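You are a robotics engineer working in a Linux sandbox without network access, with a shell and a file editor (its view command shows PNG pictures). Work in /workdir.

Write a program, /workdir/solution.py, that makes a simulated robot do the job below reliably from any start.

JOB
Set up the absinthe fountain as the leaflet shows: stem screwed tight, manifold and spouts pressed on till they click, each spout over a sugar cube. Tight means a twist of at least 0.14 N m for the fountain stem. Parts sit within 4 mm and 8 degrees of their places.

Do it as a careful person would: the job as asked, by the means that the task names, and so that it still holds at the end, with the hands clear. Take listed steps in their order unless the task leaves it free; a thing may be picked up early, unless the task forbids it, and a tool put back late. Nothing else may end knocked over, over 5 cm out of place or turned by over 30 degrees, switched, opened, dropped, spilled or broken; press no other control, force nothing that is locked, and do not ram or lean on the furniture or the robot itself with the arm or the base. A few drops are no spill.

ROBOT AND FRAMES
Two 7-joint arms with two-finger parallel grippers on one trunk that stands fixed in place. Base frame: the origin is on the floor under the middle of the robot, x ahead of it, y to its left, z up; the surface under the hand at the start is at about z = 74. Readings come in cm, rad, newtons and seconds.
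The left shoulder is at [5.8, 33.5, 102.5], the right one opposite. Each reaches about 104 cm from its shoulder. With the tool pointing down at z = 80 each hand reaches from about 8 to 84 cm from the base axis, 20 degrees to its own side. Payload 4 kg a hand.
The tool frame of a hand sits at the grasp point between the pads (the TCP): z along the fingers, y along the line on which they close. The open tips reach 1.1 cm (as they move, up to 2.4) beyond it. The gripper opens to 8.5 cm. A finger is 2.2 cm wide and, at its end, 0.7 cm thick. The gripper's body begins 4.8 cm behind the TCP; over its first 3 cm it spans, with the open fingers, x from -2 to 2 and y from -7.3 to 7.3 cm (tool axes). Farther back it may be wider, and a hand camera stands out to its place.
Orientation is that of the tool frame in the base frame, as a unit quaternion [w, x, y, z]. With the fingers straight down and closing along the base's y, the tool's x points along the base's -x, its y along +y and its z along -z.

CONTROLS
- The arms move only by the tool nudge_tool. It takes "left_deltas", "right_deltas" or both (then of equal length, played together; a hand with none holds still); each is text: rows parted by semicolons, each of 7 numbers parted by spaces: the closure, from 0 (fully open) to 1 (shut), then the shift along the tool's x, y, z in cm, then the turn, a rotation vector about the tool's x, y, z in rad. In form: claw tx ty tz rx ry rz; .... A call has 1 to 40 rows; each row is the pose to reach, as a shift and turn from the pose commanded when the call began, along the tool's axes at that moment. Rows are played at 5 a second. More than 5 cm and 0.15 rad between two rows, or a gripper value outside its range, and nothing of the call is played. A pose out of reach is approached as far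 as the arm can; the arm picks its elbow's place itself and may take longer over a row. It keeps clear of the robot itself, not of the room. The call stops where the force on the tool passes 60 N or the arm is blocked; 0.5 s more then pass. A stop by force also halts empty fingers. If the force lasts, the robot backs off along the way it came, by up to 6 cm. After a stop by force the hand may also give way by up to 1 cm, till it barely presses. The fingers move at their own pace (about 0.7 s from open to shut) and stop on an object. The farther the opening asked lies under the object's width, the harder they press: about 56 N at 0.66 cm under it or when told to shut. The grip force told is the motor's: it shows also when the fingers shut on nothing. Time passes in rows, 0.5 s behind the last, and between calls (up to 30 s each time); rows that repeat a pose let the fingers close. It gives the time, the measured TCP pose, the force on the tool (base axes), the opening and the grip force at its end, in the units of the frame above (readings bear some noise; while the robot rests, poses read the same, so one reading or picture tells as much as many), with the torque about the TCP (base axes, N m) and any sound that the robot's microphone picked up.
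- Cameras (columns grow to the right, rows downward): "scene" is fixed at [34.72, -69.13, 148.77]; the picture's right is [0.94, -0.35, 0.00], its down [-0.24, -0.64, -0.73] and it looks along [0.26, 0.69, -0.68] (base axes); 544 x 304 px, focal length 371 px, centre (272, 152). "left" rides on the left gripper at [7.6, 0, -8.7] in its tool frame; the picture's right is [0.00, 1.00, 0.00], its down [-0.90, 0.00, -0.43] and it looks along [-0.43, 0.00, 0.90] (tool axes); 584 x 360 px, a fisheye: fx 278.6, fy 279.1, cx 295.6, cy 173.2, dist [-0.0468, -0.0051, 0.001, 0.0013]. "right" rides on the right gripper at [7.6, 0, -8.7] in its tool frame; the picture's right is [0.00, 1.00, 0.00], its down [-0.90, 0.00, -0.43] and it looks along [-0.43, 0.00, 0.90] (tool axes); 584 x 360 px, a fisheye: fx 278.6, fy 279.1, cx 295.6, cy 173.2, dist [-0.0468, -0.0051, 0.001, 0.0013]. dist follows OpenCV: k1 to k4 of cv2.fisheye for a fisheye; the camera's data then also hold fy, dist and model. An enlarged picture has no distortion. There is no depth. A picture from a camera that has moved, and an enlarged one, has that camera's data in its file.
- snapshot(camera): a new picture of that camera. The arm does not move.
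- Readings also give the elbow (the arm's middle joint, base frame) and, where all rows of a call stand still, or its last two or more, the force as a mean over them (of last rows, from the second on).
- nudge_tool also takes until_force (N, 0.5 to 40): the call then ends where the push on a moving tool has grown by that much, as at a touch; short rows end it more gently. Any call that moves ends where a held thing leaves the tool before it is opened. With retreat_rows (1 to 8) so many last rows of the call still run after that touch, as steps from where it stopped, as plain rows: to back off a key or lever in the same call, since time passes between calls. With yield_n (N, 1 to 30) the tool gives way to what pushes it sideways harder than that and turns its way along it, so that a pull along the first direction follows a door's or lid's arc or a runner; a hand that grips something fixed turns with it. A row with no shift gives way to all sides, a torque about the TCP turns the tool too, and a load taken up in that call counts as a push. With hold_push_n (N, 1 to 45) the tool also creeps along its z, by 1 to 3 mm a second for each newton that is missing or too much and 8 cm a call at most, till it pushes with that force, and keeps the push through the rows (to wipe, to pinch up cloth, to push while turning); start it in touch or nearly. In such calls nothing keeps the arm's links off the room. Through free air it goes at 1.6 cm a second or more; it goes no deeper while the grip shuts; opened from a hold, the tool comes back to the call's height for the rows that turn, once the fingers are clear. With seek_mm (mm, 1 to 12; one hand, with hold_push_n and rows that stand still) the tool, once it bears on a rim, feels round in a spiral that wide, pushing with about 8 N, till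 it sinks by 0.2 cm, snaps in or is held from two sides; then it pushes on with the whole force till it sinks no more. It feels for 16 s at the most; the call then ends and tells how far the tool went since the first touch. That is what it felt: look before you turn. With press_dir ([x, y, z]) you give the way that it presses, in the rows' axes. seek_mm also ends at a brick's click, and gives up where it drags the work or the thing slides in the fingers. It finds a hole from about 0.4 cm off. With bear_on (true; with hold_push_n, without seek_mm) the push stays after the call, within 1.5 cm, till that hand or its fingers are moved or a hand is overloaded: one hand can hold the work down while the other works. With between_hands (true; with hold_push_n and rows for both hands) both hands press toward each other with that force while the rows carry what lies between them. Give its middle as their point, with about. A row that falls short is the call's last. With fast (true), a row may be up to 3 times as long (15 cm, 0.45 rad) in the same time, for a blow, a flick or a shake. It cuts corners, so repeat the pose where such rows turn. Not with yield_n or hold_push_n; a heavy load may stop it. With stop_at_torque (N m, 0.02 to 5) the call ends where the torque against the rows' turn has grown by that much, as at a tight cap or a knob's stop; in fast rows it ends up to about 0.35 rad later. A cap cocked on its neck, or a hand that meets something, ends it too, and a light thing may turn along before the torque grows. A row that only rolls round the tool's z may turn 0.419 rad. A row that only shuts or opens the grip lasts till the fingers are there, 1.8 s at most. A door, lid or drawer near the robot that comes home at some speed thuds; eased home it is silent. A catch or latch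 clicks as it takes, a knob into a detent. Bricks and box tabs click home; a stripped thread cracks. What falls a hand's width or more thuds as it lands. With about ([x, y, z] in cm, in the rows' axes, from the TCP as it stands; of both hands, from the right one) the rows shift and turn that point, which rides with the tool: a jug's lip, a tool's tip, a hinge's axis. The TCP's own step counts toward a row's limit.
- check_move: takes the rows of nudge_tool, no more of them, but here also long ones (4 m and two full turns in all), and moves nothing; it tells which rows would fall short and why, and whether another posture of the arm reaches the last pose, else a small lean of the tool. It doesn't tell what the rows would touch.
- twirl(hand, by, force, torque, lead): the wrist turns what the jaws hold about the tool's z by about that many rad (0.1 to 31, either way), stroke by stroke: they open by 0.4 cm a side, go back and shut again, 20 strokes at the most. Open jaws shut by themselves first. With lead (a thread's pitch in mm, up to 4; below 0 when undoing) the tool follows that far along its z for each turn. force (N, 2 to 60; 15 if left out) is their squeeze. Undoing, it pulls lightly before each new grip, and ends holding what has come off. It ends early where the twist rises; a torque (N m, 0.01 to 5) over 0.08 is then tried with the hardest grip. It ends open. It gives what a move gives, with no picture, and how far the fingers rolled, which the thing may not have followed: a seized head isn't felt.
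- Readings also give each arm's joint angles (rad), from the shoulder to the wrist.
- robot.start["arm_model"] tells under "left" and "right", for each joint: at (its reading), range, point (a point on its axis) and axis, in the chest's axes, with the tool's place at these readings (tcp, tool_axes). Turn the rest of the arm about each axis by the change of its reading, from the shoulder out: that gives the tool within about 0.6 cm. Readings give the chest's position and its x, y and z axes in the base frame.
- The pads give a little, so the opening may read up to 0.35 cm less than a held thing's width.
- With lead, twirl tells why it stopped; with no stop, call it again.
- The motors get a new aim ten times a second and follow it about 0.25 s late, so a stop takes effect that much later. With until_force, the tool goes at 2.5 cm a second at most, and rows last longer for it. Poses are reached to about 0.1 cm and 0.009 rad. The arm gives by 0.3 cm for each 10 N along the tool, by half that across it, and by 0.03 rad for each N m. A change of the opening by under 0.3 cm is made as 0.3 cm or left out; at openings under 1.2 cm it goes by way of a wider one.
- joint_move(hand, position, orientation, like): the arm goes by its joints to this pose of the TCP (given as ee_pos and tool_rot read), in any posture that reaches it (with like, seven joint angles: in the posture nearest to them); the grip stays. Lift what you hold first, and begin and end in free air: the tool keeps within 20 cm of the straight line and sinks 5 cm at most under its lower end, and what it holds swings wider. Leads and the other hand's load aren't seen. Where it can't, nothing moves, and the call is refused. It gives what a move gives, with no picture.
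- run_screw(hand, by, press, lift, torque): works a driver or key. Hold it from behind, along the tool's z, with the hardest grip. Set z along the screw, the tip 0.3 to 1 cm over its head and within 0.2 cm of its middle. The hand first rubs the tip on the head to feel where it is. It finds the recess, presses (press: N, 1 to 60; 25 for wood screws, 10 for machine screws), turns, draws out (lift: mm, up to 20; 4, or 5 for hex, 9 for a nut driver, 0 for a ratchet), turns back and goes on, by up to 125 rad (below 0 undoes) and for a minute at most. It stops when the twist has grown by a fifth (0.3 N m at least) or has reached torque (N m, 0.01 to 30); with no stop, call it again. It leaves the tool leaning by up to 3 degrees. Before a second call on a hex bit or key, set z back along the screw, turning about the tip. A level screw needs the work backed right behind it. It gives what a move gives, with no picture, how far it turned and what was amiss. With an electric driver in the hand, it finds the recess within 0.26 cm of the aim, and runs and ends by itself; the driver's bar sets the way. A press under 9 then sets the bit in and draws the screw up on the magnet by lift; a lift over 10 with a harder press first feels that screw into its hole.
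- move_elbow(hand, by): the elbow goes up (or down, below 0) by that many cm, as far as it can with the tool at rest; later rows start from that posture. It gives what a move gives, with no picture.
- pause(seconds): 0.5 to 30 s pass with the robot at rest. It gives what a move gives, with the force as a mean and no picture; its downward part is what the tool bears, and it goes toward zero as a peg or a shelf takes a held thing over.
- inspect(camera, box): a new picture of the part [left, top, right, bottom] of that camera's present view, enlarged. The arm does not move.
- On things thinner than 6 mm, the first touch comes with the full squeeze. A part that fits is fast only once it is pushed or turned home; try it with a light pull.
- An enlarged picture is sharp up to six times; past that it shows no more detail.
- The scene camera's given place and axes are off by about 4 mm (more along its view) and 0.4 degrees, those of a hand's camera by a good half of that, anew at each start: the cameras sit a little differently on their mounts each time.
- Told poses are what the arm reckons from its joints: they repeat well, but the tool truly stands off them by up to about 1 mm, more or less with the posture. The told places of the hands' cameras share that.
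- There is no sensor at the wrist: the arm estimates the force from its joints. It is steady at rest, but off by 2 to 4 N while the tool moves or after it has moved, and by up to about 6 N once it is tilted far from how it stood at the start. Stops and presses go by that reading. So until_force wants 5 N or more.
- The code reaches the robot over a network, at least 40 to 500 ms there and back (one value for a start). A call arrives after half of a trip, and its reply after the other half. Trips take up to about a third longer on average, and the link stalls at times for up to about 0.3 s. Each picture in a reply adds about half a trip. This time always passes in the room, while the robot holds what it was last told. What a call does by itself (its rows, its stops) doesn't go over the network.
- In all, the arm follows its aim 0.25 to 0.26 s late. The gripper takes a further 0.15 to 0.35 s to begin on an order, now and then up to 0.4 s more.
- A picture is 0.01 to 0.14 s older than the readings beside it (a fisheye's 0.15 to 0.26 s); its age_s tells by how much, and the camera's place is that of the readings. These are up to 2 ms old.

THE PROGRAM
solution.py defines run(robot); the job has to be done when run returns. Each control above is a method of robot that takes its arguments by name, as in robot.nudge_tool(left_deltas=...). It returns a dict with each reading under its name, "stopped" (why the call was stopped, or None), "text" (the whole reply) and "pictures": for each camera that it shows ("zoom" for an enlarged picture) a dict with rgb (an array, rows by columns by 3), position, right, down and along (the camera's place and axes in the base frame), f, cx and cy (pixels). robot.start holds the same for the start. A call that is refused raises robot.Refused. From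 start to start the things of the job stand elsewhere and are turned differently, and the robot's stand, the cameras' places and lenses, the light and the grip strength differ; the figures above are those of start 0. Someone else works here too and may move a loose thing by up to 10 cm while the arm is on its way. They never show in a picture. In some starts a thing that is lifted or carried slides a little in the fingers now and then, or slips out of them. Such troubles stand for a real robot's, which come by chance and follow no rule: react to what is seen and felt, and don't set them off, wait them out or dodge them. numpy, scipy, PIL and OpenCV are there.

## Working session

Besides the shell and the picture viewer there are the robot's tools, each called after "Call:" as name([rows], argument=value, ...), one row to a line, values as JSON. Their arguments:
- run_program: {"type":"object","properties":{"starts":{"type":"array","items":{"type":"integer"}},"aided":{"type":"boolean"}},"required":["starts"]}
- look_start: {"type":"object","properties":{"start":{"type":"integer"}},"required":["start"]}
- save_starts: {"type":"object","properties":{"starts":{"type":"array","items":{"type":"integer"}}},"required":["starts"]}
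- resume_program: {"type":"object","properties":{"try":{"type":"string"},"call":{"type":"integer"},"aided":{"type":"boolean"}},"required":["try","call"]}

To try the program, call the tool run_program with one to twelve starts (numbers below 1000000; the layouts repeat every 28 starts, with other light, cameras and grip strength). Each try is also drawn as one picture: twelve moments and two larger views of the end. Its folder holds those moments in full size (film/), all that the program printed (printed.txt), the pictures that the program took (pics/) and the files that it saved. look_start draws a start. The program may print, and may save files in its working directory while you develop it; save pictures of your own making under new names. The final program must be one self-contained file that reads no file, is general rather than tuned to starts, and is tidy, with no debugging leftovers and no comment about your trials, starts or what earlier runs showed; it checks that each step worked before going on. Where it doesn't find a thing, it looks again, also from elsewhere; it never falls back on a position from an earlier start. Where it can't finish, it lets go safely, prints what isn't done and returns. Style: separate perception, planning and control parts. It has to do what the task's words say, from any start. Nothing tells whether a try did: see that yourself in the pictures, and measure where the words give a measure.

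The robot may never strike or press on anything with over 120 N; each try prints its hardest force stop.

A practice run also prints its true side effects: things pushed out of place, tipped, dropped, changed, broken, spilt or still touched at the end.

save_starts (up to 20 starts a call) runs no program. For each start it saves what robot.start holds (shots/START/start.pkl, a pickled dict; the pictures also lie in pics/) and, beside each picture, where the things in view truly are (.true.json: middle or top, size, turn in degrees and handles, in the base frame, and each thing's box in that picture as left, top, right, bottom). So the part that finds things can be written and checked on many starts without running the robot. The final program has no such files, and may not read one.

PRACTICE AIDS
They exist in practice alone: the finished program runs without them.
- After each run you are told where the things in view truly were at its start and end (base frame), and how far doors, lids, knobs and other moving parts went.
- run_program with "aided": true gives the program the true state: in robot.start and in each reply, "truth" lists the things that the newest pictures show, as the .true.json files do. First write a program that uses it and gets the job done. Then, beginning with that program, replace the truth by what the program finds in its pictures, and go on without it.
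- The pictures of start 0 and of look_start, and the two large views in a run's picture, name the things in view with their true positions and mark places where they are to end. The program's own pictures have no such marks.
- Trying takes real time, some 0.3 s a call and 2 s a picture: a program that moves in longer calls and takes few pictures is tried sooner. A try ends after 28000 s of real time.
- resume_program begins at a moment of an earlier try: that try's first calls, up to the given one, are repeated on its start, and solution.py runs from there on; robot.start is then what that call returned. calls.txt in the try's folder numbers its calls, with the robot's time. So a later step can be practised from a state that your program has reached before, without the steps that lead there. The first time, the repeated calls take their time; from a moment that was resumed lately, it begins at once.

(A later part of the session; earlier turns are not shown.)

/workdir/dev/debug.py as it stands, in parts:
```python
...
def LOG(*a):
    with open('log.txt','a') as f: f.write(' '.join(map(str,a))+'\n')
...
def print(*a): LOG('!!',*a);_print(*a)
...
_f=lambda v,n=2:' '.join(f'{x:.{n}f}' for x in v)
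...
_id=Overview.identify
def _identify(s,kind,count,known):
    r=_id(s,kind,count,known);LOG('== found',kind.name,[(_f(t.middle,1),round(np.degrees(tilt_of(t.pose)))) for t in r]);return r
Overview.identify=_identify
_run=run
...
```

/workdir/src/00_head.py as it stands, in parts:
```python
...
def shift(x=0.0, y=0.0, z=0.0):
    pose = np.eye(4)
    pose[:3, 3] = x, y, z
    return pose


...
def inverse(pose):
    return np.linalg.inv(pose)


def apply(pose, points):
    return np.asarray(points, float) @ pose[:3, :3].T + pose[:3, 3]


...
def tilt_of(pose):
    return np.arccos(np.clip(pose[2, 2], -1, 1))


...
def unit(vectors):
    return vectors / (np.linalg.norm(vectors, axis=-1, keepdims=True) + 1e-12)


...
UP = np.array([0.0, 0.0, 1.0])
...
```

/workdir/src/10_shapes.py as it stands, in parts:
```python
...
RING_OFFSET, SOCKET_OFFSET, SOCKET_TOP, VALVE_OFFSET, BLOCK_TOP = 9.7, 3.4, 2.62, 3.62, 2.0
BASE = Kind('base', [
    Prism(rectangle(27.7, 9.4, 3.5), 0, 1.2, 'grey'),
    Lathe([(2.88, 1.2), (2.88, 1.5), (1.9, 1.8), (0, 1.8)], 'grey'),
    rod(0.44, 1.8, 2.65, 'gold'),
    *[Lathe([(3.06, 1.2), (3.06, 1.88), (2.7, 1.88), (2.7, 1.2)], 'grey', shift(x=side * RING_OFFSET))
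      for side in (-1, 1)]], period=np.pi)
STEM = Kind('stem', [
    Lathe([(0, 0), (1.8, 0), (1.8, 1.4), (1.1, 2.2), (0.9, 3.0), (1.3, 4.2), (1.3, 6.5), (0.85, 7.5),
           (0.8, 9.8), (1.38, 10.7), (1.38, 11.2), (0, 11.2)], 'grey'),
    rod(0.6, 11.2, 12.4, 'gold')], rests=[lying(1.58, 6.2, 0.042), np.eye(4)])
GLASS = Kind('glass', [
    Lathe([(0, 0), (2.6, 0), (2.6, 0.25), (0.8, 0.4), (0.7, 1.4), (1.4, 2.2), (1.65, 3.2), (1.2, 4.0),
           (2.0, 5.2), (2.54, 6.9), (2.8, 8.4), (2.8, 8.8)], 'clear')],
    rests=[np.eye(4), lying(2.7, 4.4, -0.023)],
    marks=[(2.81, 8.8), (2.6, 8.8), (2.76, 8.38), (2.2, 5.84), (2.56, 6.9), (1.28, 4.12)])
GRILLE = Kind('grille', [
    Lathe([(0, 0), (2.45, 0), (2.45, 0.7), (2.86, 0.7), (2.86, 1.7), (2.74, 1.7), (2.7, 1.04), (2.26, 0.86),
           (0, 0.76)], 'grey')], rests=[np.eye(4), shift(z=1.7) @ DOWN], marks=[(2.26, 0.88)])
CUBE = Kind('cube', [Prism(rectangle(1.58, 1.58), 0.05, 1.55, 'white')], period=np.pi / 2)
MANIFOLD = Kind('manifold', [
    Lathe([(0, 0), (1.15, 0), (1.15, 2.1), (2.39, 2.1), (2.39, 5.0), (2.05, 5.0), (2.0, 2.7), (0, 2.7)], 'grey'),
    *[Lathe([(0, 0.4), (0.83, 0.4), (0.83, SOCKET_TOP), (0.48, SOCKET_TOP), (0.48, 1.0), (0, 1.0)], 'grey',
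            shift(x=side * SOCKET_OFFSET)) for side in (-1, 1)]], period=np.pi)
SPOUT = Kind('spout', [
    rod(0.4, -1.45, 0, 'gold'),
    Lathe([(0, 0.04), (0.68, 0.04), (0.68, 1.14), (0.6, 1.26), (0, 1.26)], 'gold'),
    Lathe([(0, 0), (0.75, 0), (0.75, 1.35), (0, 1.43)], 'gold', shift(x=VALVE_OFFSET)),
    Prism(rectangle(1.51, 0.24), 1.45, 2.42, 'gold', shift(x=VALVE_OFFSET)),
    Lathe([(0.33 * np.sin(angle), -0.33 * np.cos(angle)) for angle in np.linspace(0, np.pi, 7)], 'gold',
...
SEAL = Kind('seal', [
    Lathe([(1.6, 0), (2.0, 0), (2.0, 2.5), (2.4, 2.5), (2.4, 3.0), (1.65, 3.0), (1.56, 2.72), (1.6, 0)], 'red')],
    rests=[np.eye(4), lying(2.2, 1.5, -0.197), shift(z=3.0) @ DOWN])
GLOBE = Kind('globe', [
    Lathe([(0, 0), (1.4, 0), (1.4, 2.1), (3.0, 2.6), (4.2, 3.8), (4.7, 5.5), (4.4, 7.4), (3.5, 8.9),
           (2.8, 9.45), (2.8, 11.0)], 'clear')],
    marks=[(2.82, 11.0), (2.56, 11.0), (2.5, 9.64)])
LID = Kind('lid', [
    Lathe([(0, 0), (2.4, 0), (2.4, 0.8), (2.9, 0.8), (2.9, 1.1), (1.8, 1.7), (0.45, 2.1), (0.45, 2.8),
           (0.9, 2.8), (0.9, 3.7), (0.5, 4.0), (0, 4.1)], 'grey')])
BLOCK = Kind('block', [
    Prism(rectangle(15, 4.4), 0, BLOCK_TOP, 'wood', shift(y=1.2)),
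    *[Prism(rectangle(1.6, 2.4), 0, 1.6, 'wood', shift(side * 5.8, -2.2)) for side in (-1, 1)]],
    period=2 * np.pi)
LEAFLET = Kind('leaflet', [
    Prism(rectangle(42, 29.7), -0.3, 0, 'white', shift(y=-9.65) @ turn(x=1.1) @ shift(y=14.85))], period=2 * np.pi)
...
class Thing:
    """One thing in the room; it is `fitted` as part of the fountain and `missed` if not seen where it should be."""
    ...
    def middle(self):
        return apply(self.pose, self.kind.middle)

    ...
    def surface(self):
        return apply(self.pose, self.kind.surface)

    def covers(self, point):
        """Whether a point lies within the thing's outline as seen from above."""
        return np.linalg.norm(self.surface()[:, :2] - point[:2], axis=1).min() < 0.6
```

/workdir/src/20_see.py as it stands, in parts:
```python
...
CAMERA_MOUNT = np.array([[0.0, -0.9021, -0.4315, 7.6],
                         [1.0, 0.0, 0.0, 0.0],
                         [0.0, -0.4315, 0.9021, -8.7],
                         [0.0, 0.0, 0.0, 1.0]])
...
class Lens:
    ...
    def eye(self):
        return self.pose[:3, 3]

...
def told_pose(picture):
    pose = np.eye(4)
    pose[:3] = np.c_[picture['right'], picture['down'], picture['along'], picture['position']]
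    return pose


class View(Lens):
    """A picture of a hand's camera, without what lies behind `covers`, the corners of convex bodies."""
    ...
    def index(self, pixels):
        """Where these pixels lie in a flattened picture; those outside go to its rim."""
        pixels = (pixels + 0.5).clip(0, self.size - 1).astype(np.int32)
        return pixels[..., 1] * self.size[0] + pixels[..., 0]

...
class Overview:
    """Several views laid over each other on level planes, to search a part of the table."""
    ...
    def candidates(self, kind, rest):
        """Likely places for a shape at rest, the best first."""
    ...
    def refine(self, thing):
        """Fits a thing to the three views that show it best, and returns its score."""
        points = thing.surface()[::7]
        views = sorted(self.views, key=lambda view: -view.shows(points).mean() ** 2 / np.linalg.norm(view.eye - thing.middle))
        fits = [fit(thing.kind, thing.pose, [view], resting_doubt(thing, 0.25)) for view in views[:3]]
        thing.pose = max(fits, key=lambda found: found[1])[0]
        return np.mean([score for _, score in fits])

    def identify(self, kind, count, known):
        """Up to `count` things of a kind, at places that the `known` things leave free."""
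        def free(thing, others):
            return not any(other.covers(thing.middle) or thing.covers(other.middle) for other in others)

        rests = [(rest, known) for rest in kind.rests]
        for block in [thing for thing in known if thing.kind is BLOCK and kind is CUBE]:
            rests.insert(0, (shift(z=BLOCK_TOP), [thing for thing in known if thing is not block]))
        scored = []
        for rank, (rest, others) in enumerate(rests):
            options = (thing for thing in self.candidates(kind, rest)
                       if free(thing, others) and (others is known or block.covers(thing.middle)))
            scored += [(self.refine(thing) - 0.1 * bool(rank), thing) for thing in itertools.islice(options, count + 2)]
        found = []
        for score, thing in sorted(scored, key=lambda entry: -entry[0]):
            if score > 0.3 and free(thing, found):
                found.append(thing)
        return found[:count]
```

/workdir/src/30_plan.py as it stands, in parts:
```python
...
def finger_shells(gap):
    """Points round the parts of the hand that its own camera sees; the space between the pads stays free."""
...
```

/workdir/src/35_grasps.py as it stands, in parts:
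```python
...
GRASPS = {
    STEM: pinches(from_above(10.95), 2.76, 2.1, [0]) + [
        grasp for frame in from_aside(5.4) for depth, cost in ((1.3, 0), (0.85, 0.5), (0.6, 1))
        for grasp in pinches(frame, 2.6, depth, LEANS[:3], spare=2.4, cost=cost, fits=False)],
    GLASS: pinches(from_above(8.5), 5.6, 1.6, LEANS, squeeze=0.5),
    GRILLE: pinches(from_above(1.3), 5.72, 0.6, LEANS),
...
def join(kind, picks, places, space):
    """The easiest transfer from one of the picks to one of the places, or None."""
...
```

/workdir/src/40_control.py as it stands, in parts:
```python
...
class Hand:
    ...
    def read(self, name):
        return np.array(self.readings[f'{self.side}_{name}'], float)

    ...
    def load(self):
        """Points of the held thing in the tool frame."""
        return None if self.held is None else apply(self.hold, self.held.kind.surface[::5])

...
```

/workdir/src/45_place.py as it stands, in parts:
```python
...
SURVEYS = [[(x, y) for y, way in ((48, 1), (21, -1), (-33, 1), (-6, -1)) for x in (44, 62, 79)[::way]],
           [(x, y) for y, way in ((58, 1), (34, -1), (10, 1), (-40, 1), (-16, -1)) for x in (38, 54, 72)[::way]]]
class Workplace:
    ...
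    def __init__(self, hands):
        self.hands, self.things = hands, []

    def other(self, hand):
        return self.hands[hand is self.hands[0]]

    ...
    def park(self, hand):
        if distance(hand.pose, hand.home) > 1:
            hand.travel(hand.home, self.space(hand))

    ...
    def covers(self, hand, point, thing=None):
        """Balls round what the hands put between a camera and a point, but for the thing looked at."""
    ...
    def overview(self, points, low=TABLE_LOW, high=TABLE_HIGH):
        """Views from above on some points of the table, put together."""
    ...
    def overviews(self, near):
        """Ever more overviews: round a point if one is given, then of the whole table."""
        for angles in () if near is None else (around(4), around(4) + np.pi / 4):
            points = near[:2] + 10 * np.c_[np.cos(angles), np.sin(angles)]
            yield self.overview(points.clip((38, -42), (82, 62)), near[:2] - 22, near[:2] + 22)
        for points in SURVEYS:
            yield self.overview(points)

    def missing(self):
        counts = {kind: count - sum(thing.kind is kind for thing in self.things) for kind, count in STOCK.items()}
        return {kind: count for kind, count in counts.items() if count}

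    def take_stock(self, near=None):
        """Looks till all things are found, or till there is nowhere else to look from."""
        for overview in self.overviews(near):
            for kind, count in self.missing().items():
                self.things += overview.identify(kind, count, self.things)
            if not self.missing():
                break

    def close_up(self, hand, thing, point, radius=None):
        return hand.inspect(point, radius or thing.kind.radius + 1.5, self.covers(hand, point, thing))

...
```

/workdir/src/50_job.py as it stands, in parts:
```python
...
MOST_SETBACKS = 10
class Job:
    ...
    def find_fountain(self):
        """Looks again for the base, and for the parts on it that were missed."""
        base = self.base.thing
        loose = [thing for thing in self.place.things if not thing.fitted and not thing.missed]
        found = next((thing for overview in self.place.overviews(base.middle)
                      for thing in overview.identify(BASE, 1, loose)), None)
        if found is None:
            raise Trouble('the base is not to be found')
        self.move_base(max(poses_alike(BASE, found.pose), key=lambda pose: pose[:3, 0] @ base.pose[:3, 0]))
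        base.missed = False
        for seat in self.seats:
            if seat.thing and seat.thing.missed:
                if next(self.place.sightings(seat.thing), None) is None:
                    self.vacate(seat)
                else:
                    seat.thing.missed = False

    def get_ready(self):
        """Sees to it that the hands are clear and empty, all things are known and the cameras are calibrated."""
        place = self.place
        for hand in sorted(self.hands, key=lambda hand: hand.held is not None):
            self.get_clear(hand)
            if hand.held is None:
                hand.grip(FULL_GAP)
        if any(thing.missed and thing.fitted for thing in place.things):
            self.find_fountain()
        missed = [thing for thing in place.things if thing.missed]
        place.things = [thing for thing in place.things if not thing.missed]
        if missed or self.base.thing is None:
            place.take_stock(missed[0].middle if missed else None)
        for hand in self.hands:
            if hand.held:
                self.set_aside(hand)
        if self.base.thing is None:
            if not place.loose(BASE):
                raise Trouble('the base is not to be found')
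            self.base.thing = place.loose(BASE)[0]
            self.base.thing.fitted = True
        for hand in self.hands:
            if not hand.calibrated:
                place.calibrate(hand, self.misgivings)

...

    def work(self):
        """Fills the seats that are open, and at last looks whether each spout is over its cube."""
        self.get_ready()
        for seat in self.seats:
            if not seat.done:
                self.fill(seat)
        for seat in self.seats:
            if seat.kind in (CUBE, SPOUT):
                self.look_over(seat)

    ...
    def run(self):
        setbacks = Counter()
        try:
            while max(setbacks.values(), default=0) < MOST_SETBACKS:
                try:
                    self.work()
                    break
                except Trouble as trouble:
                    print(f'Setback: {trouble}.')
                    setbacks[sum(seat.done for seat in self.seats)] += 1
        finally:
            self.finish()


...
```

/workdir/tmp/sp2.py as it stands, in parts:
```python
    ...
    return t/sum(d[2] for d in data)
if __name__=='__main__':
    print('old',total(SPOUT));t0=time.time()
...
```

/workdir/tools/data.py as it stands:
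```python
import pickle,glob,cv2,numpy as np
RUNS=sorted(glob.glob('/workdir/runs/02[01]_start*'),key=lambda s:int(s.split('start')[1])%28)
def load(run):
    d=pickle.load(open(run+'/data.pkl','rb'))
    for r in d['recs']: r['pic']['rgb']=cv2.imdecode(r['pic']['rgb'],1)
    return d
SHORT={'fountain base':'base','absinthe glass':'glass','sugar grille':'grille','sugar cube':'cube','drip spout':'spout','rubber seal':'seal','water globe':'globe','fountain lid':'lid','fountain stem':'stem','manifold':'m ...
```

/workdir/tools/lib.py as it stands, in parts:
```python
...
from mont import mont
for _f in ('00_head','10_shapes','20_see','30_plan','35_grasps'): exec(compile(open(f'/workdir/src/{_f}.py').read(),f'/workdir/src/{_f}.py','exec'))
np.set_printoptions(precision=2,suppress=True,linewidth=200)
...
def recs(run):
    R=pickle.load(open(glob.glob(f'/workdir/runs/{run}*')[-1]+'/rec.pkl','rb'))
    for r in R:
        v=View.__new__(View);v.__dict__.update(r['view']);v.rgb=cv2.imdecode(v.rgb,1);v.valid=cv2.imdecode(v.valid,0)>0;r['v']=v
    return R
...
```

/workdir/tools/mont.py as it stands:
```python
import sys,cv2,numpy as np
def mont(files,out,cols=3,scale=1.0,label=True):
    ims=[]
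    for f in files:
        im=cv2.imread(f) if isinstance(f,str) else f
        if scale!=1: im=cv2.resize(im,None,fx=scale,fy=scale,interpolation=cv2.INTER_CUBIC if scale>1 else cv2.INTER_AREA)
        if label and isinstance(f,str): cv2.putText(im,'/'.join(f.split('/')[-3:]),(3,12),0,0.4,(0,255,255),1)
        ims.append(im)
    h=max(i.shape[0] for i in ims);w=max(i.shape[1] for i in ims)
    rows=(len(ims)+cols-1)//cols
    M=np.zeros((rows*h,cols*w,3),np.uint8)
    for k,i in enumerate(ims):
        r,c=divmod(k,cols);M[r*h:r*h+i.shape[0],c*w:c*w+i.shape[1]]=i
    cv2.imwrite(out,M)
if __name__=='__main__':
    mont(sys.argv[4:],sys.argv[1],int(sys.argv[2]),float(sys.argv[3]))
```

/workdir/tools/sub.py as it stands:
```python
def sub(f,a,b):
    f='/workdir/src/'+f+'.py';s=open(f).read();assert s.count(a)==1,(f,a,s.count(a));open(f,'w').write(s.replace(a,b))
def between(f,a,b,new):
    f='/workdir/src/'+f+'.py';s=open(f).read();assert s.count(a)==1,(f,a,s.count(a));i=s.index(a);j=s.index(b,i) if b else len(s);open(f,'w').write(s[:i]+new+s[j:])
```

```bash
cd /workdir && cat tools/sub.py; cat > /tmp/ed.py <<'EOF'
exec(open('/workdir/tools/sub.py').read())
s=open('/workdir/src/20_see.py').read()
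i=s.index("    def identify(self, kind, count, known):")
s=s[:i]+'''    def options(self, kind, count, known):
        """Things of a kind that may be at places which the `known` things leave free, each with its score."""
        rests = [(rest, None) for rest in kind.rests]
        rests[:0] = [(shift(z=BLOCK_TOP), thing) for thing in known if thing.kind is BLOCK and kind is CUBE]
        scored = []
        for rank, (rest, stand) in enumerate(rests):
            free = (thing for thing in self.candidates(kind, rest) if (stand is None or stand.covers(thing.middle))
                    and not any(thing.meets(other) for other in known if other is not stand))
            scored += [(self.refine(thing) - 0.1 * bool(rank), thing) for thing in itertools.islice(free, count)]
        return [(score, thing) for score, thing in scored if score > 0.3]

    def identify(self, wanted, known):
        """The things that together explain the views best, at most as many of each kind as are `wanted`."""
        scored = [entry for kind, count in wanted.items()
                  for entry in self.options(kind, count + 2 + len(wanted) // 3, known)]
        if not scored:
            return []
        scores, things = zip(*scored)
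        rules = [([thing.kind is kind for thing in things], count) for kind, count in wanted.items()]
        rules += [([thing in pair for thing in things], 1)
                  for pair in itertools.combinations(things, 2) if Thing.meets(*pair)]
        members, limits = zip(*rules)
        best = optimize.milp(0.25 - np.array(scores), integrality=1, bounds=(0, 1),
                             constraints=(np.array(members, float), 0, limits))
        return [thing for thing, chosen in zip(things, best.x) if chosen > 0.5]


'''
open('/workdir/src/20_see.py','w').write(s)
sub('10_shapes','''        return np.linalg.norm(self.surface()[:, :2] - point[:2], axis=1).min() < 0.6
''','''        return np.linalg.norm(self.surface()[:, :2] - point[:2], axis=1).min() < 0.6

    def meets(self, other):
        return self.covers(other.middle) or other.covers(self.middle)
''')
sub('45_place','''            for kind, count in self.missing().items():
                self.things += overview.identify(kind, count, self.things)
''','''            for kinds in ([LEAFLET], [BASE], [BLOCK], STOCK):
                wanted = {kind: count for kind, count in self.missing().items() if kind in kinds}
                self.things += overview.identify(wanted, self.things)
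''')
sub('50_job','overview.identify(BASE, 1, loose)','overview.identify({BASE: 1}, loose)')
s=open('/workdir/dev/debug.py').read()
a=s.index('def _identify');b=s.index('Overview.identify=_identify')
s=s[:a]+'''def _identify(s,wanted,known):
    r=_id(s,wanted,known)
    if wanted: LOG('== found',len(r),'of',sum(wanted.values()),[(t.kind.name,_f(t.middle,1),round(np.degrees(tilt_of(t.pose)))) for t in r])
    return r
'''+s[b:]
open('/workdir/dev/debug.py','w').write(s)
EOF
python3 /tmp/ed.py
cat > tmp/id.py <<'EOF'
exec(open('/workdir/tools/lib.py').read())
import json,re,os
from PIL import Image
STOCK = {LEAFLET: 1, BASE: 1, BLOCK: 1, SEAL: 1, SPOUT: 2, GLOBE: 1, GLASS: 2, STEM: 1, MANIFOLD: 1, GRILLE: 2, LID: 1, CUBE: 2}
def survey(run,n=12):
    vs=[]
    for f in sorted(glob.glob(f'/workdir/runs/{run}/pics/*_left.json')+glob.glob(f'/workdir/runs/{run}/pics/*_right.json'),key=os.path.basename):
        if os.path.basename(f).startswith('000'): continue
        p=json.load(open(f));p['rgb']=np.array(Image.open(f[:-4]+'png').convert('RGB'))
        tool=told_pose(p)@inverse(CAMERA_MOUNT);vs.append(View(p,tool,np.eye(4),apply(tool,finger_shells(8.5))))
    return Overview(vs[:n],np.array([26.0,-50.0]),np.array([102.0,72.0]))
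if __name__=='__main__':
  for run in sys.argv[1:]:
    t0=time.time();o=survey(run);things=[];S=[]
    oo=Overview.options
    def rec(s,*a): r=oo(s,*a);S.extend(r);return r
    Overview.options=rec
    for kinds in ([LEAFLET],[BASE],[BLOCK],STOCK):
        w={k:c-sum(t.kind is k for t in things) for k,c in STOCK.items() if k in kinds};w={k:c for k,c in w.items() if c}
        things+=o.identify(w,things)
    Overview.options=oo
    sc={id(t):s for s,t in S}
    print(run,len(things),f'{time.time()-t0:.0f}s',' '.join(f"{t.kind.name[:5]}{sc[id(t)]:.2f}"+''.join(f'/{u.kind.name[:3]}{s:.2f}' for s,u in sorted([(s,u) for s,u in S if u is not t and u.kind is not t.kind and u.meets(t) and s>sc[id(t)]-0.12],key=lambda e:-e[0])[:1]) for t in things).replace('0.','.'))
    if run.endswith('36'): print([(t.kind.name,t.middle.round(0).tolist()[:2]) for t in things if t.kind in(GLASS,GLOBE)])
EOF
(python3 tmp/id.py 033_start36 033_start3 033_start29 033_start30 032_start0 > tmp/a.txt 2>&1 &  python3 tmp/id.py 033_start33 033_start34 032_start32 032_start7 024_start11 > tmp/b.txt 2>&1; wait); cat tmp/a.txt tmp/b.txt
```

```text
def sub(f,a,b):
    f='/workdir/src/'+f+'.py';s=open(f).read();assert s.count(a)==1,(f,a,s.count(a));open(f,'w').write(s.replace(a,b))
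def between(f,a,b,new):
    f='/workdir/src/'+f+'.py';s=open(f).read();assert s.count(a)==1,(f,a,s.count(a));i=s.index(a);j=s.index(b,i) if b else len(s);open(f,'w').write(s[:i]+new+s[j:])
033_start36 16 60s leafl.71 base.73 block.69/cub.70 seal.92 spout.65 spout.61 globe.57 glass.63/glo.60 glass.56/glo.47 stem.53 manif.77 grill.71/lid.73 grill.70/lid.72 lid.66/gri.61 cube.69/blo.69 cube.70/blo.69
[('globe', [82.0, -29.0]), ('glass', [60.0, 40.0]), ('glass', [66.0, 24.0])]
033_start3 16 68s leafl.65 base.76 block.79/cub.74 seal.91 spout.62 spout.66 globe.75 glass.64 glass.63 stem.61 manif.73 grill.63/lid.65 grill.72/lid.73 lid.69/gri.61 cube.74/blo.79 cube.73/blo.79
033_start29 16 64s leafl.66 base.70 block.74/cub.73 seal.89 spout.60 spout.55 globe.60 glass.57/glo.54 glass.55/glo.46 stem.58 manif.71 grill.68/lid.73 grill.65/lid.68 lid.64/gri.56 cube.73/blo.74 cube.70/blo.74
033_start30 16 61s leafl.69 base.73 block.75/cub.75 seal.93 spout.63 spout.62 globe.70 glass.56/glo.45 glass.60 stem.58 manif.72 grill.76/lid.78 grill.71/lid.74 lid.69/gri.63 cube.75/blo.75 cube.69/blo.75
032_start0 16 61s leafl.67 base.67 block.74/cub.72 seal.93 spout.60 spout.62 globe.71 glass.51/glo.48 glass.50/glo.44 stem.52 manif.73 grill.68/lid.71 grill.67/lid.73 lid.70/gri.61 cube.72/blo.74 cube.71/blo.74
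033_start33 16 59s leafl.80 base.75 block.74/cub.71 seal.93 spout.64 spout.62 globe.70 glass.68 glass.64 stem.59 manif.75 grill.75/lid.81 grill.75/lid.76 lid.72/gri.61 cube.71/blo.74 cube.71/blo.74
033_start34 16 67s leafl.81 base.62 block.67/cub.72 seal.71 spout.61 spout.60 globe.63 glass.65 glass.57 stem.50 manif.74 grill.71/lid.71 grill.64/lid.69 lid.65/gri.58 cube.72/blo.67 cube.70/blo.67
032_start32 16 65s leafl.71 base.73 block.71/cub.68 seal.92 spout.62 spout.57 globe.67 glass.62/glo.51 glass.56 stem.56 manif.69 grill.69/lid.72 grill.74/lid.77 lid.67/gri.59 cube.65/blo.71 cube.68/blo.71
032_start7 16 60s leafl.72 base.65 block.72/cub.73 seal.88 spout.64 spout.60 globe.59 glass.48 glass.31 stem.52 manif.61 grill.72/lid.74 grill.68/lid.69 lid.65/gri.61 cube.73/blo.72 cube.68/blo.72
024_start11 16 61s leafl.60 base.71 block.73/cub.71 seal.91 spout.62 spout.58 globe.69 glass.66 glass.62 stem.53 manif.72 grill.76/lid.76 grill.70/lid.67 lid.68/gri.60 cube.71/blo.73 cube.67/blo.73
```

```bash
cd /workdir && cat > /tmp/ed.py <<'EOF'
exec(open('/workdir/tools/sub.py').read())
sub('20_see','return [(score, thing) for score, thing in scored if score > 0.3]','return [(score, thing) for score, thing in scored if score > 0.28]')
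sub('20_see','optimize.milp(0.25 - np.array(scores)','optimize.milp(0.2 - np.array(scores)')
sub('45_place','''        self.hands, self.things = hands, []
''','''        self.hands, self.things, self.surveys = hands, [], itertools.cycle(SURVEYS)
''')
sub('45_place','''        for points in SURVEYS:
            yield self.overview(points)
''','''        for _ in SURVEYS:
            yield self.overview(next(self.surveys))
''')
sub('45_place','''    def close_up(self''','''    def doubt_loose_parts(self):
        """Has all parts on the table looked for and told apart afresh."""
        for hand in self.hands:
            self.park(hand)
        for thing in self.things:
            thing.missed |= thing.kind in GRASPS and not thing.fitted and all(thing is not hand.held for hand in self.hands)

    def close_up(self''')
sub('50_job','''    def get_ready(self):
''','''    def get_ready(self, afresh):
''')
sub('50_job','''        if any(thing.missed and thing.fitted for thing in place.things):
''','''        if afresh:
            place.doubt_loose_parts()
        if any(thing.missed and thing.fitted for thing in place.things):
''')
sub('50_job','missed[0].middle if missed else None','missed[0].middle if len(missed) == 1 else None')
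sub('50_job','''    def work(self):
        """Fills the seats that are open, and at last looks whether each spout is over its cube."""
        self.get_ready()
''','''    def work(self):
        """Fills the seats that are open, and at last looks whether each spout is over its cube."""
''')
between('50_job','''        setbacks = Counter()
''','''        finally:
''','''        setbacks, in_a_row = Counter(), 0
        try:
            while in_a_row < MOST_SETBACKS:
                try:
                    self.get_ready(afresh=in_a_row % 4 == 3)
                    self.work()
                    break
                except Trouble as trouble:
                    print(f'Setback: {trouble}.')
                    step = sum(seat.done for seat in self.seats)
                    in_a_row = setbacks[step] = setbacks[step] + 1
''')
EOF
python3 /tmp/ed.py
grep -l "left the tool\|slipped" runs/*/log.txt runs/*/printed.txt 2>/dev/null | tr '\n' ' '; echo; grep -h -B1 "left the tool" runs/0{23,24,32,33}*/log.txt | cut -c1-230 | head -30
```

```text
runs/017_start1/log.txt runs/019_start1/log.txt runs/023_start1/log.txt runs/024_start11/log.txt runs/024_start2/log.txt runs/024_start29/log.txt runs/024_start5/log.txt runs/032_start0/log.txt runs/032_start3/log.txt runs/032_start32/log.txt runs/032_start7/log.txt runs/033_start29/log.txt runs/033_start3/log.txt runs/033_start30/log.txt runs/033_start33/log.txt runs/033_start34/log.txt runs/019_start1/printed.txt runs/024_start11/printed.txt runs/024_start2/printed.txt runs/032_start0/printed.txt 
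#269 696.4 r nudge  p=54.52 6.93 94.21 F=-1.2 -3.1 38.0 g=3.59/6.8 heard: snap
#270 698.1 r nudge  p=54.25 6.89 95.73 F=0.4 1.3 0.2 g=3.74/0.0 stopped in row 5 (right hand): the held thing left the tool; the commanded pose is now the measured one
--
#145 471.9 l nudge  p=60.09 5.10 94.09 F=-5.7 -0.1 32.3 g=3.65/7.7 
#146 473.3 l nudge  p=60.05 5.25 97.76 F=-1.1 -0.7 1.1 g=3.78/0.1 stopped in row 3 (left hand): the held thing left the tool; the commanded pose is now the measured one
--
#218 r joint_move TROUBLE the spout slipped out of the right hand
#218 636.2 r joint  p=49.04 -25.59 86.38 F=1.5 1.8 -1.6 g=1.57/0.0 stopped (right hand): the held thing left the tool; the commanded pose is now the measured one
--
#371 r joint_move TROUBLE the seal slipped out of the right hand
#371 916.9 r joint  p=37.54 -0.94 84.84 F=2.1 1.2 0.1 g=0.58/0.0 stopped (right hand): the held thing left the tool; the commanded pose is now the measured one
--
#134 405.6 l nudge  p=46.77 18.31 94.16 F=1.5 -1.6 3.4 g=3.47/0.8 
#135 406.6 l nudge  p=46.84 18.35 96.48 F=-0.2 -0.1 0.7 g=3.75/0.1 stopped in row 2 (left hand): the held thing left the tool; the commanded pose is now the measured one
--
#139 426.2 r nudge  p=54.23 6.88 93.96 F=-3.8 -2.4 29.0 g=3.71/6.6 
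#140 427.6 r nudge  p=54.10 6.74 97.68 F=-0.2 1.6 0.2 g=3.85/0.1 stopped in row 3 (right hand): the held thing left the tool; the commanded pose is now the measured one
--
#136 436.2 l nudge  p=71.07 14.73 94.29 F=-3.0 0.6 30.8 g=3.65/8.2 
#137 438.4 l nudge  p=71.02 13.93 93.95 F=-1.5 -0.3 3.7 g=3.56/0.4 heard: snap | stopped in row 3 (left hand): the held thing left the tool; the commanded pose is now the measured one
--
#230 r nudge_tool TROUBLE the manifold slipped out of the right hand
#230 611.3 r nudge  p=46.88 -13.59 85.06 F=-0.3 0.6 -1.4 g=3.84/0.0 stopped in row 5 (right hand): the held thing left the tool; the commanded pose is now the measured one
--
#250 r nudge_tool TROUBLE the manifold slipped out of the right hand
#250 643.1 r nudge  p=46.84 -13.67 85.32 F=-1.0 1.1 -1.1 g=3.81/0.1 stopped in row 5 (right hand): the held thing left the tool; the commanded pose is now the measured one
!! Setback: the manifold slipped out of the right hand.
#251 643.9 l nudge  p=32.99 45.99 105.98 F=1.7 -0.4 1.6 g=8.52/0.1 stopped in row 1 (right hand): the held thing left the tool; the commanded pose is now the measured one
--
#272 l nudge_tool TROUBLE the manifold slipped out of the left hand
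```

```bash
cd /workdir && grep -B7 -A3 "^!!" runs/033_start29/log.txt | cut -c1-200 | tail -12; echo ...; grep -B4 -A1 "^!!" runs/033_start34/log.txt | cut -c1-220
```

```text
--
#336 783.5 l nudge until_force=6 p=53.60 9.81 94.80 F=0.8 3.7 -0.9 g=1.37/44.0 stopped in row 5 (left hand): UNTIL
#337 784.4 l nudge  p=53.38 9.63 95.11 F=0.1 3.1 -1.2 g=1.37/44.3 
#338    insert/sight_held spout s=0.62 (was 0.50 0.57/0.62) moved -0.03 -0.05 0.47 8.2deg c=52.69 13.06 92.52 tilt=8.0 yaw=104.1 | TRUE d=-0.01 0.66 -0.48 tilt=6 yaw=104.0 z=[90.7, 95.3]
#339 786.5 l nudge until_force=9 p=53.38 10.03 95.03 F=-1.3 2.5 -2.1 g=1.37/44.3 
#340 788.3 l nudge until_force=6 p=53.41 10.03 94.78 F=-1.7 3.7 -0.5 g=1.37/44.8 stopped in row 5 (left hand): UNTIL
#341 789.2 l nudge  p=53.62 10.09 95.03 F=0.7 2.5 -1.0 g=1.37/43.7 
#342    insert/sight_held spout s=0.67 (was 0.53 0.57/0.67) moved -0.01 -0.13 0.43 6.1deg c=53.05 13.00 92.41 tilt=6.0 yaw=103.8 | TRUE d=-0.05 0.40 -0.39 tilt=2 yaw=104.0 z=[90.7, 94.8]
!! Setback: the spout has turned between the fingers.
#343 791.7 r nudge  p=33.02 -45.98 106.04 F=-0.8 1.2 -1.0 g=8.53/0.0 
#344 793.1 l nudge  p=53.56 10.05 101.10 F=-0.2 0.3 -1.7 g=1.37/44.1 
#345 795.5 l joint  p=53.67 10.05 115.04 F=0.8 2.1 -1.7 g=1.37/44.3 
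...
#382 848.4 l nudge until_force=9 p=36.86 -12.99 78.64 F=-0.6 0.4 1.2 g=2.27/0.1 
#383    pick/sight_between_fingers seal s=0.00 (was 0.00) moved 0.02 0.07 0.00 0.0deg c=38.41 -12.02 75.50 tilt=0.0 yaw=120.0 | TRUE d=-8.19 -4.92 0.00 tilt=0 yaw=-135.0 z=[74.0, 77.0]
#384 849.9 l nudge  p=36.87 -12.99 78.66 F=-0.7 0.4 1.1 g=0.75/0.1 
#385 851.2 l nudge  p=36.87 -12.99 78.66 F=-0.6 0.4 1.2 g=2.37/0.1 
!! Setback: the left fingers did not close on the seal.
#386 852.8 l nudge  p=36.83 -13.00 86.66 F=-1.8 2.0 0.1 g=2.37/0.0 
--
#437 932.5 r nudge  p=49.46 12.56 95.56 F=-2.5 -1.5 14.1 g=1.08/24.8 
#438 933.8 r nudge  p=49.46 12.48 95.43 F=-2.8 -2.0 15.6 g=1.08/25.3 
#439 935.2 r nudge  p=49.45 12.47 95.41 F=-0.4 1.6 -0.6 g=1.08/24.5 
#440 936.0 r nudge  p=49.33 12.69 97.76 F=-1.3 -0.3 0.9 g=1.04/24.8 
!! Setback: the right hand did not get where it should.
#441 936.9 l nudge  p=33.04 45.96 106.05 F=0.1 0.1 0.8 g=8.52/0.1 
```

```bash
cd /workdir && sed -n '/^#318 /,/^#335 /p' runs/033_start29/log.txt | cut -c1-190 | sed 's/stopped in row [0-9]* ([a-z]* hand)://; s/until_force/uf/'; echo; sed -n '/^#42[5-6] /,/^#446 /p' runs/033_start34/log.txt | cut -c1-190| sed 's/stopped in row [0-9]* ([a-z]* hand)://; s/until_force/uf/'
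```

```text
#318    insert/sight_held spout s=0.64 (was 0.62 0.64/0.66) moved -0.02 0.03 0.01 0.0deg c=52.86 13.29 96.00 tilt=0.3 yaw=103.8 | TRUE d=0.06 0.09 -0.00 tilt=2 yaw=104.0 z=[93.9, 98.1]
#319 762.8 l nudge uf=9 p=53.54 10.29 94.56 F=0.6 0.6 -0.5 g=1.37/44.3 
#320 765.4 l nudge uf=6 p=53.58 10.25 93.79 F=0.8 -0.6 0.8 g=1.37/44.4  UNTIL
#321 766.3 l nudge  p=53.48 10.30 94.62 F=1.1 0.4 -1.3 g=1.37/44.1 
#322    insert/sight_held spout s=0.66 (was 0.58 0.61/0.66) moved -0.04 0.27 -0.20 0.4deg c=52.78 13.57 91.84 tilt=0.5 yaw=103.8 | TRUE d=-0.02 0.37 -0.26 tilt=3 yaw=104.0 z=[89.9, 94.2]
#323 768.3 l nudge uf=9 p=53.53 10.02 94.76 F=1.0 1.0 -1.4 g=1.37/44.2 
#324 769.9 l nudge uf=6 p=53.53 10.02 94.77 F=1.3 1.1 -0.4 g=1.37/44.3  UNTIL
#325 770.9 l nudge  p=53.54 9.99 94.74 F=1.3 1.2 -1.4 g=1.37/44.8 
#326    insert/sight_held spout s=0.66 (was 0.62 0.63/0.66) moved -0.06 0.29 -0.26 0.6deg c=52.76 13.59 91.74 tilt=0.9 yaw=104.1 | TRUE d=-0.04 0.59 -0.46 tilt=2 yaw=104.0 z=[90.1, 94.3]
#327 772.7 l nudge uf=9 p=53.58 9.76 95.01 F=-0.3 3.3 -2.4 g=1.37/44.3 
#328 774.5 l nudge uf=6 p=53.59 9.70 94.79 F=1.4 1.9 0.3 g=1.37/44.2  UNTIL
#329 775.4 l nudge  p=53.61 9.65 95.02 F=-0.5 2.6 -1.0 g=1.37/44.4 
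#330    insert/sight_held spout s=0.61 (was 0.53 0.61/0.64) moved -0.07 0.21 0.03 0.2deg c=52.80 13.44 92.03 tilt=0.5 yaw=103.4 | TRUE d=-0.10 0.84 -0.57 tilt=0 yaw=104.0 z=[90.6, 94.6]
#331 777.2 l nudge uf=9 p=53.61 9.64 95.02 F=-2.4 3.7 -1.6 g=1.37/44.3 
#332 779.0 l nudge uf=6 p=53.73 9.68 94.79 F=0.5 3.3 -0.6 g=1.37/44.0  UNTIL
#333 779.9 l nudge  p=53.74 9.67 94.80 F=0.6 6.2 -3.5 g=1.37/44.6 
#334    insert/sight_held spout s=0.66 (was 0.57 0.60/0.66) moved 0.04 -0.13 0.16 3.6deg c=52.96 13.33 91.97 tilt=3.9 yaw=104.0 | TRUE d=-0.04 0.73 -0.53 tilt=1 yaw=104.0 z=[90.4, 94.5]
#335 781.8 l nudge uf=9 p=53.58 9.82 95.01 F=0.9 5.1 -2.5 g=1.37/44.3 

#425    insert/sight_held seal s=0.78 (was 0.60 0.78/0.80) moved -0.01 0.04 0.00 0.0deg c=48.83 14.44 93.92 tilt=0.1 yaw=-162.8 | TRUE d=-0.17 0.14 -0.08 tilt=0 yaw=-147.0 z=[92.4, 95.5]
#426 917.5 r nudge uf=9 p=49.48 12.72 97.12 F=-1.4 1.8 -2.9 g=1.04/24.9 
#427 920.0 r nudge uf=6 p=49.46 12.67 96.30 F=-1.4 1.9 -1.9 g=1.04/24.5  UNTIL
#428 920.8 r nudge  p=49.45 12.65 97.10 F=-2.0 1.9 -2.7 g=1.04/24.3 
#429    insert/sight_held seal s=0.78 (was 0.60 0.78/0.79) moved -0.00 0.03 -0.00 0.0deg c=48.85 14.49 93.91 tilt=0.2 yaw=-163.5 | TRUE d=-0.15 0.09 0.01 tilt=0 yaw=-147.0 z=[92.4, 95.5]
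#430 922.0 r nudge uf=9 p=49.45 12.65 97.12 F=-2.1 2.1 -1.8 g=1.04/24.4 
#431 924.9 r nudge uf=6 p=49.43 12.68 96.18 F=-1.6 1.9 -1.0 g=1.04/24.8  UNTIL
#432 926.4 r nudge uf=6 p=49.43 12.68 96.17 F=-1.2 1.8 -0.8 g=1.04/24.6  UNTIL
#433 927.6 r nudge  p=49.43 12.68 96.16 F=-2.5 0.1 4.7 g=1.04/24.2 
#434 928.9 r nudge  p=49.43 12.66 95.98 F=-0.8 0.6 7.6 g=1.04/24.2 
#435 930.1 r nudge  p=49.39 12.64 95.92 F=-1.8 -0.5 11.3 g=1.04/24.6 
#436 931.3 r nudge  p=49.44 12.60 95.75 F=-2.5 -1.2 13.1 g=1.04/25.3 
#437 932.5 r nudge  p=49.46 12.56 95.56 F=-2.5 -1.5 14.1 g=1.08/24.8 
#438 933.8 r nudge  p=49.46 12.48 95.43 F=-2.8 -2.0 15.6 g=1.08/25.3 
#439 935.2 r nudge  p=49.45 12.47 95.41 F=-0.4 1.6 -0.6 g=1.08/24.5 
#440 936.0 r nudge  p=49.33 12.69 97.76 F=-1.3 -0.3 0.9 g=1.04/24.8 
!! Setback: the right hand did not get where it should.
#441 936.9 l nudge  p=33.04 45.96 106.05 F=0.1 0.1 0.8 g=8.52/0.1 
#442 938.3 r nudge  p=49.37 12.62 103.19 F=-2.2 1.9 -0.3 g=1.04/24.4 
#443 940.2 r joint  p=48.03 7.41 101.24 F=-1.3 2.2 -1.0 g=1.04/24.5 
#444 943.0 r joint  p=41.37 -1.35 84.65 F=-1.1 0.2 -1.1 g=1.04/24.3 
#445    put_down/sight_held seal s=0.73 (was 0.53 0.66/0.73) moved 0.01 0.07 0.01 1.0deg c=40.01 0.04 81.46 tilt=1.1 yaw=-135.1 | TRUE d=-0.09 0.04 -0.04 tilt=2 yaw=-119.0 z=[79.9, 83.1]
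#446 946.2 r nudge uf=9 p=41.39 -1.31 79.53 F=-1.4 2.1 -1.2 g=1.04/24.5 
```

```bash
cd /workdir && cat > tools/st.py <<'EOF'
#!/usr/bin/env python3
# st.py RUNPREFIX..: touches per insertion and setbacks, one line per run
import sys,glob,re
for p in sys.argv[1:]:
  for d in sorted(glob.glob(f'/workdir/runs/{p}*')):
    out=[];cur=None
    for l in open(d+'/log.txt'):
        if l.startswith('== plan'):
            w=l.split();cur=[w[2][:3]+('~' if 'relay' in l else '^' if 'meet' in l else ''),0,re.findall(r'tilt (\d+)',l)];out.append(cur)
        elif 'insert/sight_held' in l: cur[1]+=1
        elif l.startswith('!!'): out.append(['!',0,[]])
    print(d.split('/')[-1],' '.join(f"{a}{b or ''}"+(f'@{t[-1]}' if t and b>2 and t[-1]!='0' else '') for a,b,t in out))
EOF
chmod +x tools/st.py; tools/st.py 032 033
```

```text
032_start0 ste^1 gla1 gla1 gri1 gri1 cub1 cub1 man ! man ! man ! man1 spo^1 spo^1 sea18 glo1 lid1
032_start3 ste^1 gla1 gla1 gri1 gri1 cub1 cub1 man1 spo^1 spo^1 sea2 ! ! glo40 ! ! ! ! ! ! ! ! !
032_start32 ste^1 gla1 gla ! gla1 gri1 gri1 cub1 ! cub1 cub1 man2 spo^2 spo^5 sea2 glo1 lid1 !
032_start7 ste~ ste^1 gla1 gla1 gri1 gri1 cub1 ! cub1 cub1 ! cub1 man ! man1 spo^1 spo^1 sea1 glo4@30 lid1
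033_start29 ste^2 gla1 gla ! gla1 gri1 gri1 cub1 cub1 man1 spo^7@10 ! spo10 spo^1 sea2 glo1 lid1
033_start3 ste^2 gla1 gla1 gri1 gri1 cub1 cub1 man1 spo^5 spo^3 sea2 glo1 lid1
033_start30 ste^2 gla1 gla1 gri1 gri1 cub1 cub1 man1 spo^2 spo~ spo^12 sea10 glo1 lid1
033_start33 ste^1 gla1 gla1 gri1 gri1 cub1 cub1 man1 spo^1 spo~ spo^1 sea40@30 ! sea3 glo1 lid1
033_start34 ste^1 gla1 gla1 gri1 gri1 cub1 cub1 man1 spo^5@10 spo^2 sea ! sea5 ! sea5 glo1 lid1
033_start36 ste^1 gla1 gla ! gla ! gla ! gla ! gla ! gla ! gla ! gla ! gla ! gla ! ! ! ! ! ! ! ! ! ! ! !
```

```bash
cd /workdir && cat > tmp/sp3.py <<'EOF'
exec(open('/workdir/tools/lib.py').read())
import re
kind=sys.argv[1]
for run in sorted(glob.glob('/workdir/runs/03[2-9]*')):
    R=[r for r in pickle.load(open(run+'/rec.pkl','rb')) if r['who'][1]=='insert' and r['kind']==kind];R={r['n']:r for r in R}
    L=open(run+'/log.txt').read().split('== plan')
    for b in L:
        if not b.startswith(' '+kind) or 'insert/' not in b: continue
        ns=[int(n) for n in re.findall(r'#(\d+)\s+insert/sight_held',b)]
        r=R[ns[0]];T=r['view']['tool']
        seg=b[b.index(f'#{ns[0]} '):]
        t1=re.search(r'until_force=6 p=(\S+) (\S+) (\S+)',seg);seg=b[b.index(f'#{ns[-1]} '):];t2=re.search(r'until_force=6 p=(\S+) (\S+) (\S+)',seg)
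        if not t2: continue
        d=np.array(t2.groups(),float)-np.array(t1.groups(),float)
        ex=unit(T[:3,0]*[1,1,0]);ey=np.cross(ex,UP)
        m=re.search(r'sight_support/sight manifold s=(\S+).*?TRUE d=(\S+) (\S+) (\S+)',b);dm=np.array(m.groups()[1:],float)
        m=re.search(r'insert/sight_held \w+ s=(\S+) \(was (.*?)\).*?TRUE d=(\S+) (\S+) (\S+) tilt=(\S+)',b);ds=np.array(m.groups()[2:5],float)
        H=inverse(T)@r['P']
        print(run[-11:],re.search(r'(\w) nudge',seg)[1],'n',len(ns),'ok' if '!!' not in seg else 'NO',f'need x{d@ex:+.2f} y{d@ey:+.2f} dz{d[2]:+.2f} | spout-mani err x{(ds-dm)@ex:+.2f} y{(ds-dm)@ey:+.2f} z{ds[2]:+.2f} truetilt {m[6]} | hold {H[:3,3].round(2)} noz{H[0,0]:+.0f} tool tilt {180-np.degrees(tilt_of(T)):.0f} s {m[2]}')
EOF
python3 tmp/sp3.py spout; python3 tmp/sp3.py seal
```

```text
/032_start0 r n 1 ok need x+0.00 y+0.00 dz+0.00 | spout-mani err x+0.03 y+0.03 z+0.07 truetilt 1 | hold [-0.49 -0.1   2.75] noz+1 tool tilt 9 s 0.39 0.70/0.71
/032_start0 r n 1 ok need x+0.00 y+0.00 dz+0.00 | spout-mani err x+0.09 y-0.02 z+0.05 truetilt 2 | hold [-0.2   0.09  3.05] noz+1 tool tilt 0 s 0.53 0.68/0.74
/032_start3 r n 1 ok need x+0.00 y+0.00 dz+0.00 | spout-mani err x+0.13 y+0.02 z+0.07 truetilt 3 | hold [-0.4  -0.01  2.82] noz+1 tool tilt 0 s 0.51 0.70/0.72
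/032_start3 r n 1 ok need x+0.00 y+0.00 dz+0.00 | spout-mani err x-0.04 y+0.02 z-0.10 truetilt 2 | hold [-0.07 -0.04  2.71] noz+1 tool tilt 1 s 0.50 0.70/0.72
032_start32 l n 2 ok need x-0.16 y+0.01 dz-1.29 | spout-mani err x-0.15 y-0.05 z-0.12 truetilt 2 | hold [ 0.34 -0.02  2.82] noz-1 tool tilt 0 s 0.59 0.68/0.69
032_start32 l n 5 ok need x-0.02 y+0.15 dz-1.22 | spout-mani err x+0.01 y-0.02 z+0.05 truetilt 1 | hold [-0.3  -0.04  2.88] noz+1 tool tilt 0 s 0.72 0.74/0.75
/032_start7 l n 1 ok need x+0.00 y+0.00 dz+0.00 | spout-mani err x-0.05 y-0.06 z-0.07 truetilt 1 | hold [-0.33  0.01  2.85] noz+1 tool tilt 0 s 0.54 0.68/0.69
/032_start7 l n 1 ok need x+0.00 y+0.00 dz+0.00 | spout-mani err x-0.20 y+0.01 z-0.17 truetilt 1 | hold [-0.54 -0.13  3.02] noz+1 tool tilt 0 s 0.60 0.73/0.73
033_start29 r n 7 NO need x+2.92 y+14.35 dz-15.16 | spout-mani err x-0.05 y-0.01 z-0.00 truetilt 2 | hold [ 0.47 -0.03  3.01] noz-1 tool tilt 8 s 0.62 0.64/0.66
033_start29 l n 10 ok need x+0.01 y-0.17 dz-1.25 | spout-mani err x-0.09 y+0.01 z-0.18 truetilt 4 | hold [-0.49  0.03  2.92] noz+1 tool tilt 0 s 0.57 0.62/0.70
033_start29 l n 1 ok need x+0.00 y+0.00 dz+0.00 | spout-mani err x+0.01 y-0.03 z-0.04 truetilt 1 | hold [-0.38 -0.06  2.74] noz+1 tool tilt 1 s 0.69 0.72/0.72
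/033_start3 r n 5 ok need x-0.04 y+0.00 dz-1.13 | spout-mani err x+0.01 y+0.04 z+0.00 truetilt 0 | hold [-0.5  -0.    2.85] noz+1 tool tilt 0 s 0.56 0.72/0.74
/033_start3 r n 3 ok need x-0.02 y+0.01 dz-1.08 | spout-mani err x-0.02 y-0.07 z+0.15 truetilt 1 | hold [-0.1  -0.08  2.83] noz+1 tool tilt 0 s 0.46 0.70/0.73
033_start30 l n 2 ok need x-0.04 y-0.05 dz-1.24 | spout-mani err x-0.09 y+0.02 z+0.03 truetilt 2 | hold [-0.59 -0.05  2.79] noz+1 tool tilt 0 s 0.58 0.68/0.71
033_start30 r n 12 ok need x-0.05 y+0.26 dz-1.30 | spout-mani err x+0.09 y-0.05 z+0.00 truetilt 1 | hold [-0.74 -0.06  2.94] noz+1 tool tilt 1 s 0.36 0.70/0.72
033_start33 l n 1 ok need x+0.00 y+0.00 dz+0.00 | spout-mani err x-0.09 y+0.03 z-0.06 truetilt 1 | hold [-0.43 -0.03  3.  ] noz+1 tool tilt 0 s 0.57 0.67/0.71
033_start33 l n 1 ok need x+0.00 y+0.00 dz+0.00 | spout-mani err x+0.11 y+0.01 z+0.03 truetilt 3 | hold [-0.66  0.    2.74] noz+1 tool tilt 10 s 0.50 0.65/0.71
033_start34 r n 5 ok need x-0.04 y-0.09 dz-1.23 | spout-mani err x-0.09 y+0.03 z+0.01 truetilt 0 | hold [-0.59 -0.12  2.62] noz+1 tool tilt 10 s 0.56 0.70/0.73
033_start34 r n 2 ok need x-0.04 y+0.03 dz-1.10 | spout-mani err x+0.09 y-0.07 z+0.09 truetilt 2 | hold [-0.26  0.04  2.86] noz+1 tool tilt 1 s 0.35 0.69/0.71
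/032_start0 l n 18 ok need x-0.03 y+0.06 dz-0.35 | spout-mani err x+0.00 y+0.04 z-0.05 truetilt 0 | hold [ 0.   -1.85  4.73] noz-1 tool tilt 0 s 0.69 0.76/0.82
/032_start3 r n 2 NO need x-0.09 y-0.19 dz-0.08 | spout-mani err x-0.08 y+0.02 z-0.07 truetilt 1 | hold [-0.21 -1.95  4.72] noz-1 tool tilt 0 s 0.42 0.72/0.80
032_start32 r n 2 ok need x-0.09 y-0.12 dz-0.46 | spout-mani err x-0.02 y-0.06 z-0.06 truetilt 0 | hold [ 0.01 -2.05  4.67] noz-1 tool tilt 0 s 0.60 0.75/0.79
/032_start7 l n 1 ok need x+0.00 y+0.00 dz+0.00 | spout-mani err x+0.03 y-0.01 z-0.16 truetilt 1 | hold [-0.17 -1.79  4.88] noz-1 tool tilt 0 s 0.49 0.65/0.78
033_start29 l n 2 ok need x-0.11 y-0.09 dz-0.79 | spout-mani err x-0.04 y-0.06 z-0.02 truetilt 0 | hold [-0.01 -1.88  4.7 ] noz-1 tool tilt 0 s 0.51 0.72/0.75
/033_start3 r n 2 ok need x-0.00 y-0.18 dz-0.52 | spout-mani err x-0.04 y-0.01 z-0.13 truetilt 1 | hold [-0.17 -1.98  4.75] noz-1 tool tilt 0 s 0.38 0.71/0.80
033_start30 l n 10 ok need x-0.06 y-0.07 dz-0.24 | spout-mani err x-0.06 y+0.13 z-0.07 truetilt 0 | hold [ 0.01 -1.83  4.74] noz-1 tool tilt 0 s 0.59 0.77/0.82
033_start33 r n 40 NO need x+0.11 y+0.12 dz+0.18 | spout-mani err x+0.05 y+0.02 z+0.10 truetilt 3 | hold [-1.22 -1.81  4.21] noz-1 tool tilt 30 s 0.52 0.66/0.87
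033_start33 l n 3 ok need x+0.01 y-0.07 dz-0.32 | spout-mani err x+0.00 y+0.02 z-0.04 truetilt 0 | hold [ 0.01 -1.83  4.71] noz-1 tool tilt 0 s 0.54 0.77/0.83
033_start34 r n 5 NO need x-0.03 y-0.05 dz+0.00 | spout-mani err x-0.07 y+0.02 z+0.02 truetilt 0 | hold [-0.04 -1.9   4.69] noz-1 tool tilt 0 s 0.56 0.77/0.79
033_start34 l n 5 ok need x+0.00 y+0.07 dz-0.37 | spout-mani err x-0.13 y+0.12 z-0.12 truetilt 1 | hold [ 0.   -1.84  4.73] noz-1 tool tilt 0 s 0.59 0.72/0.84
```

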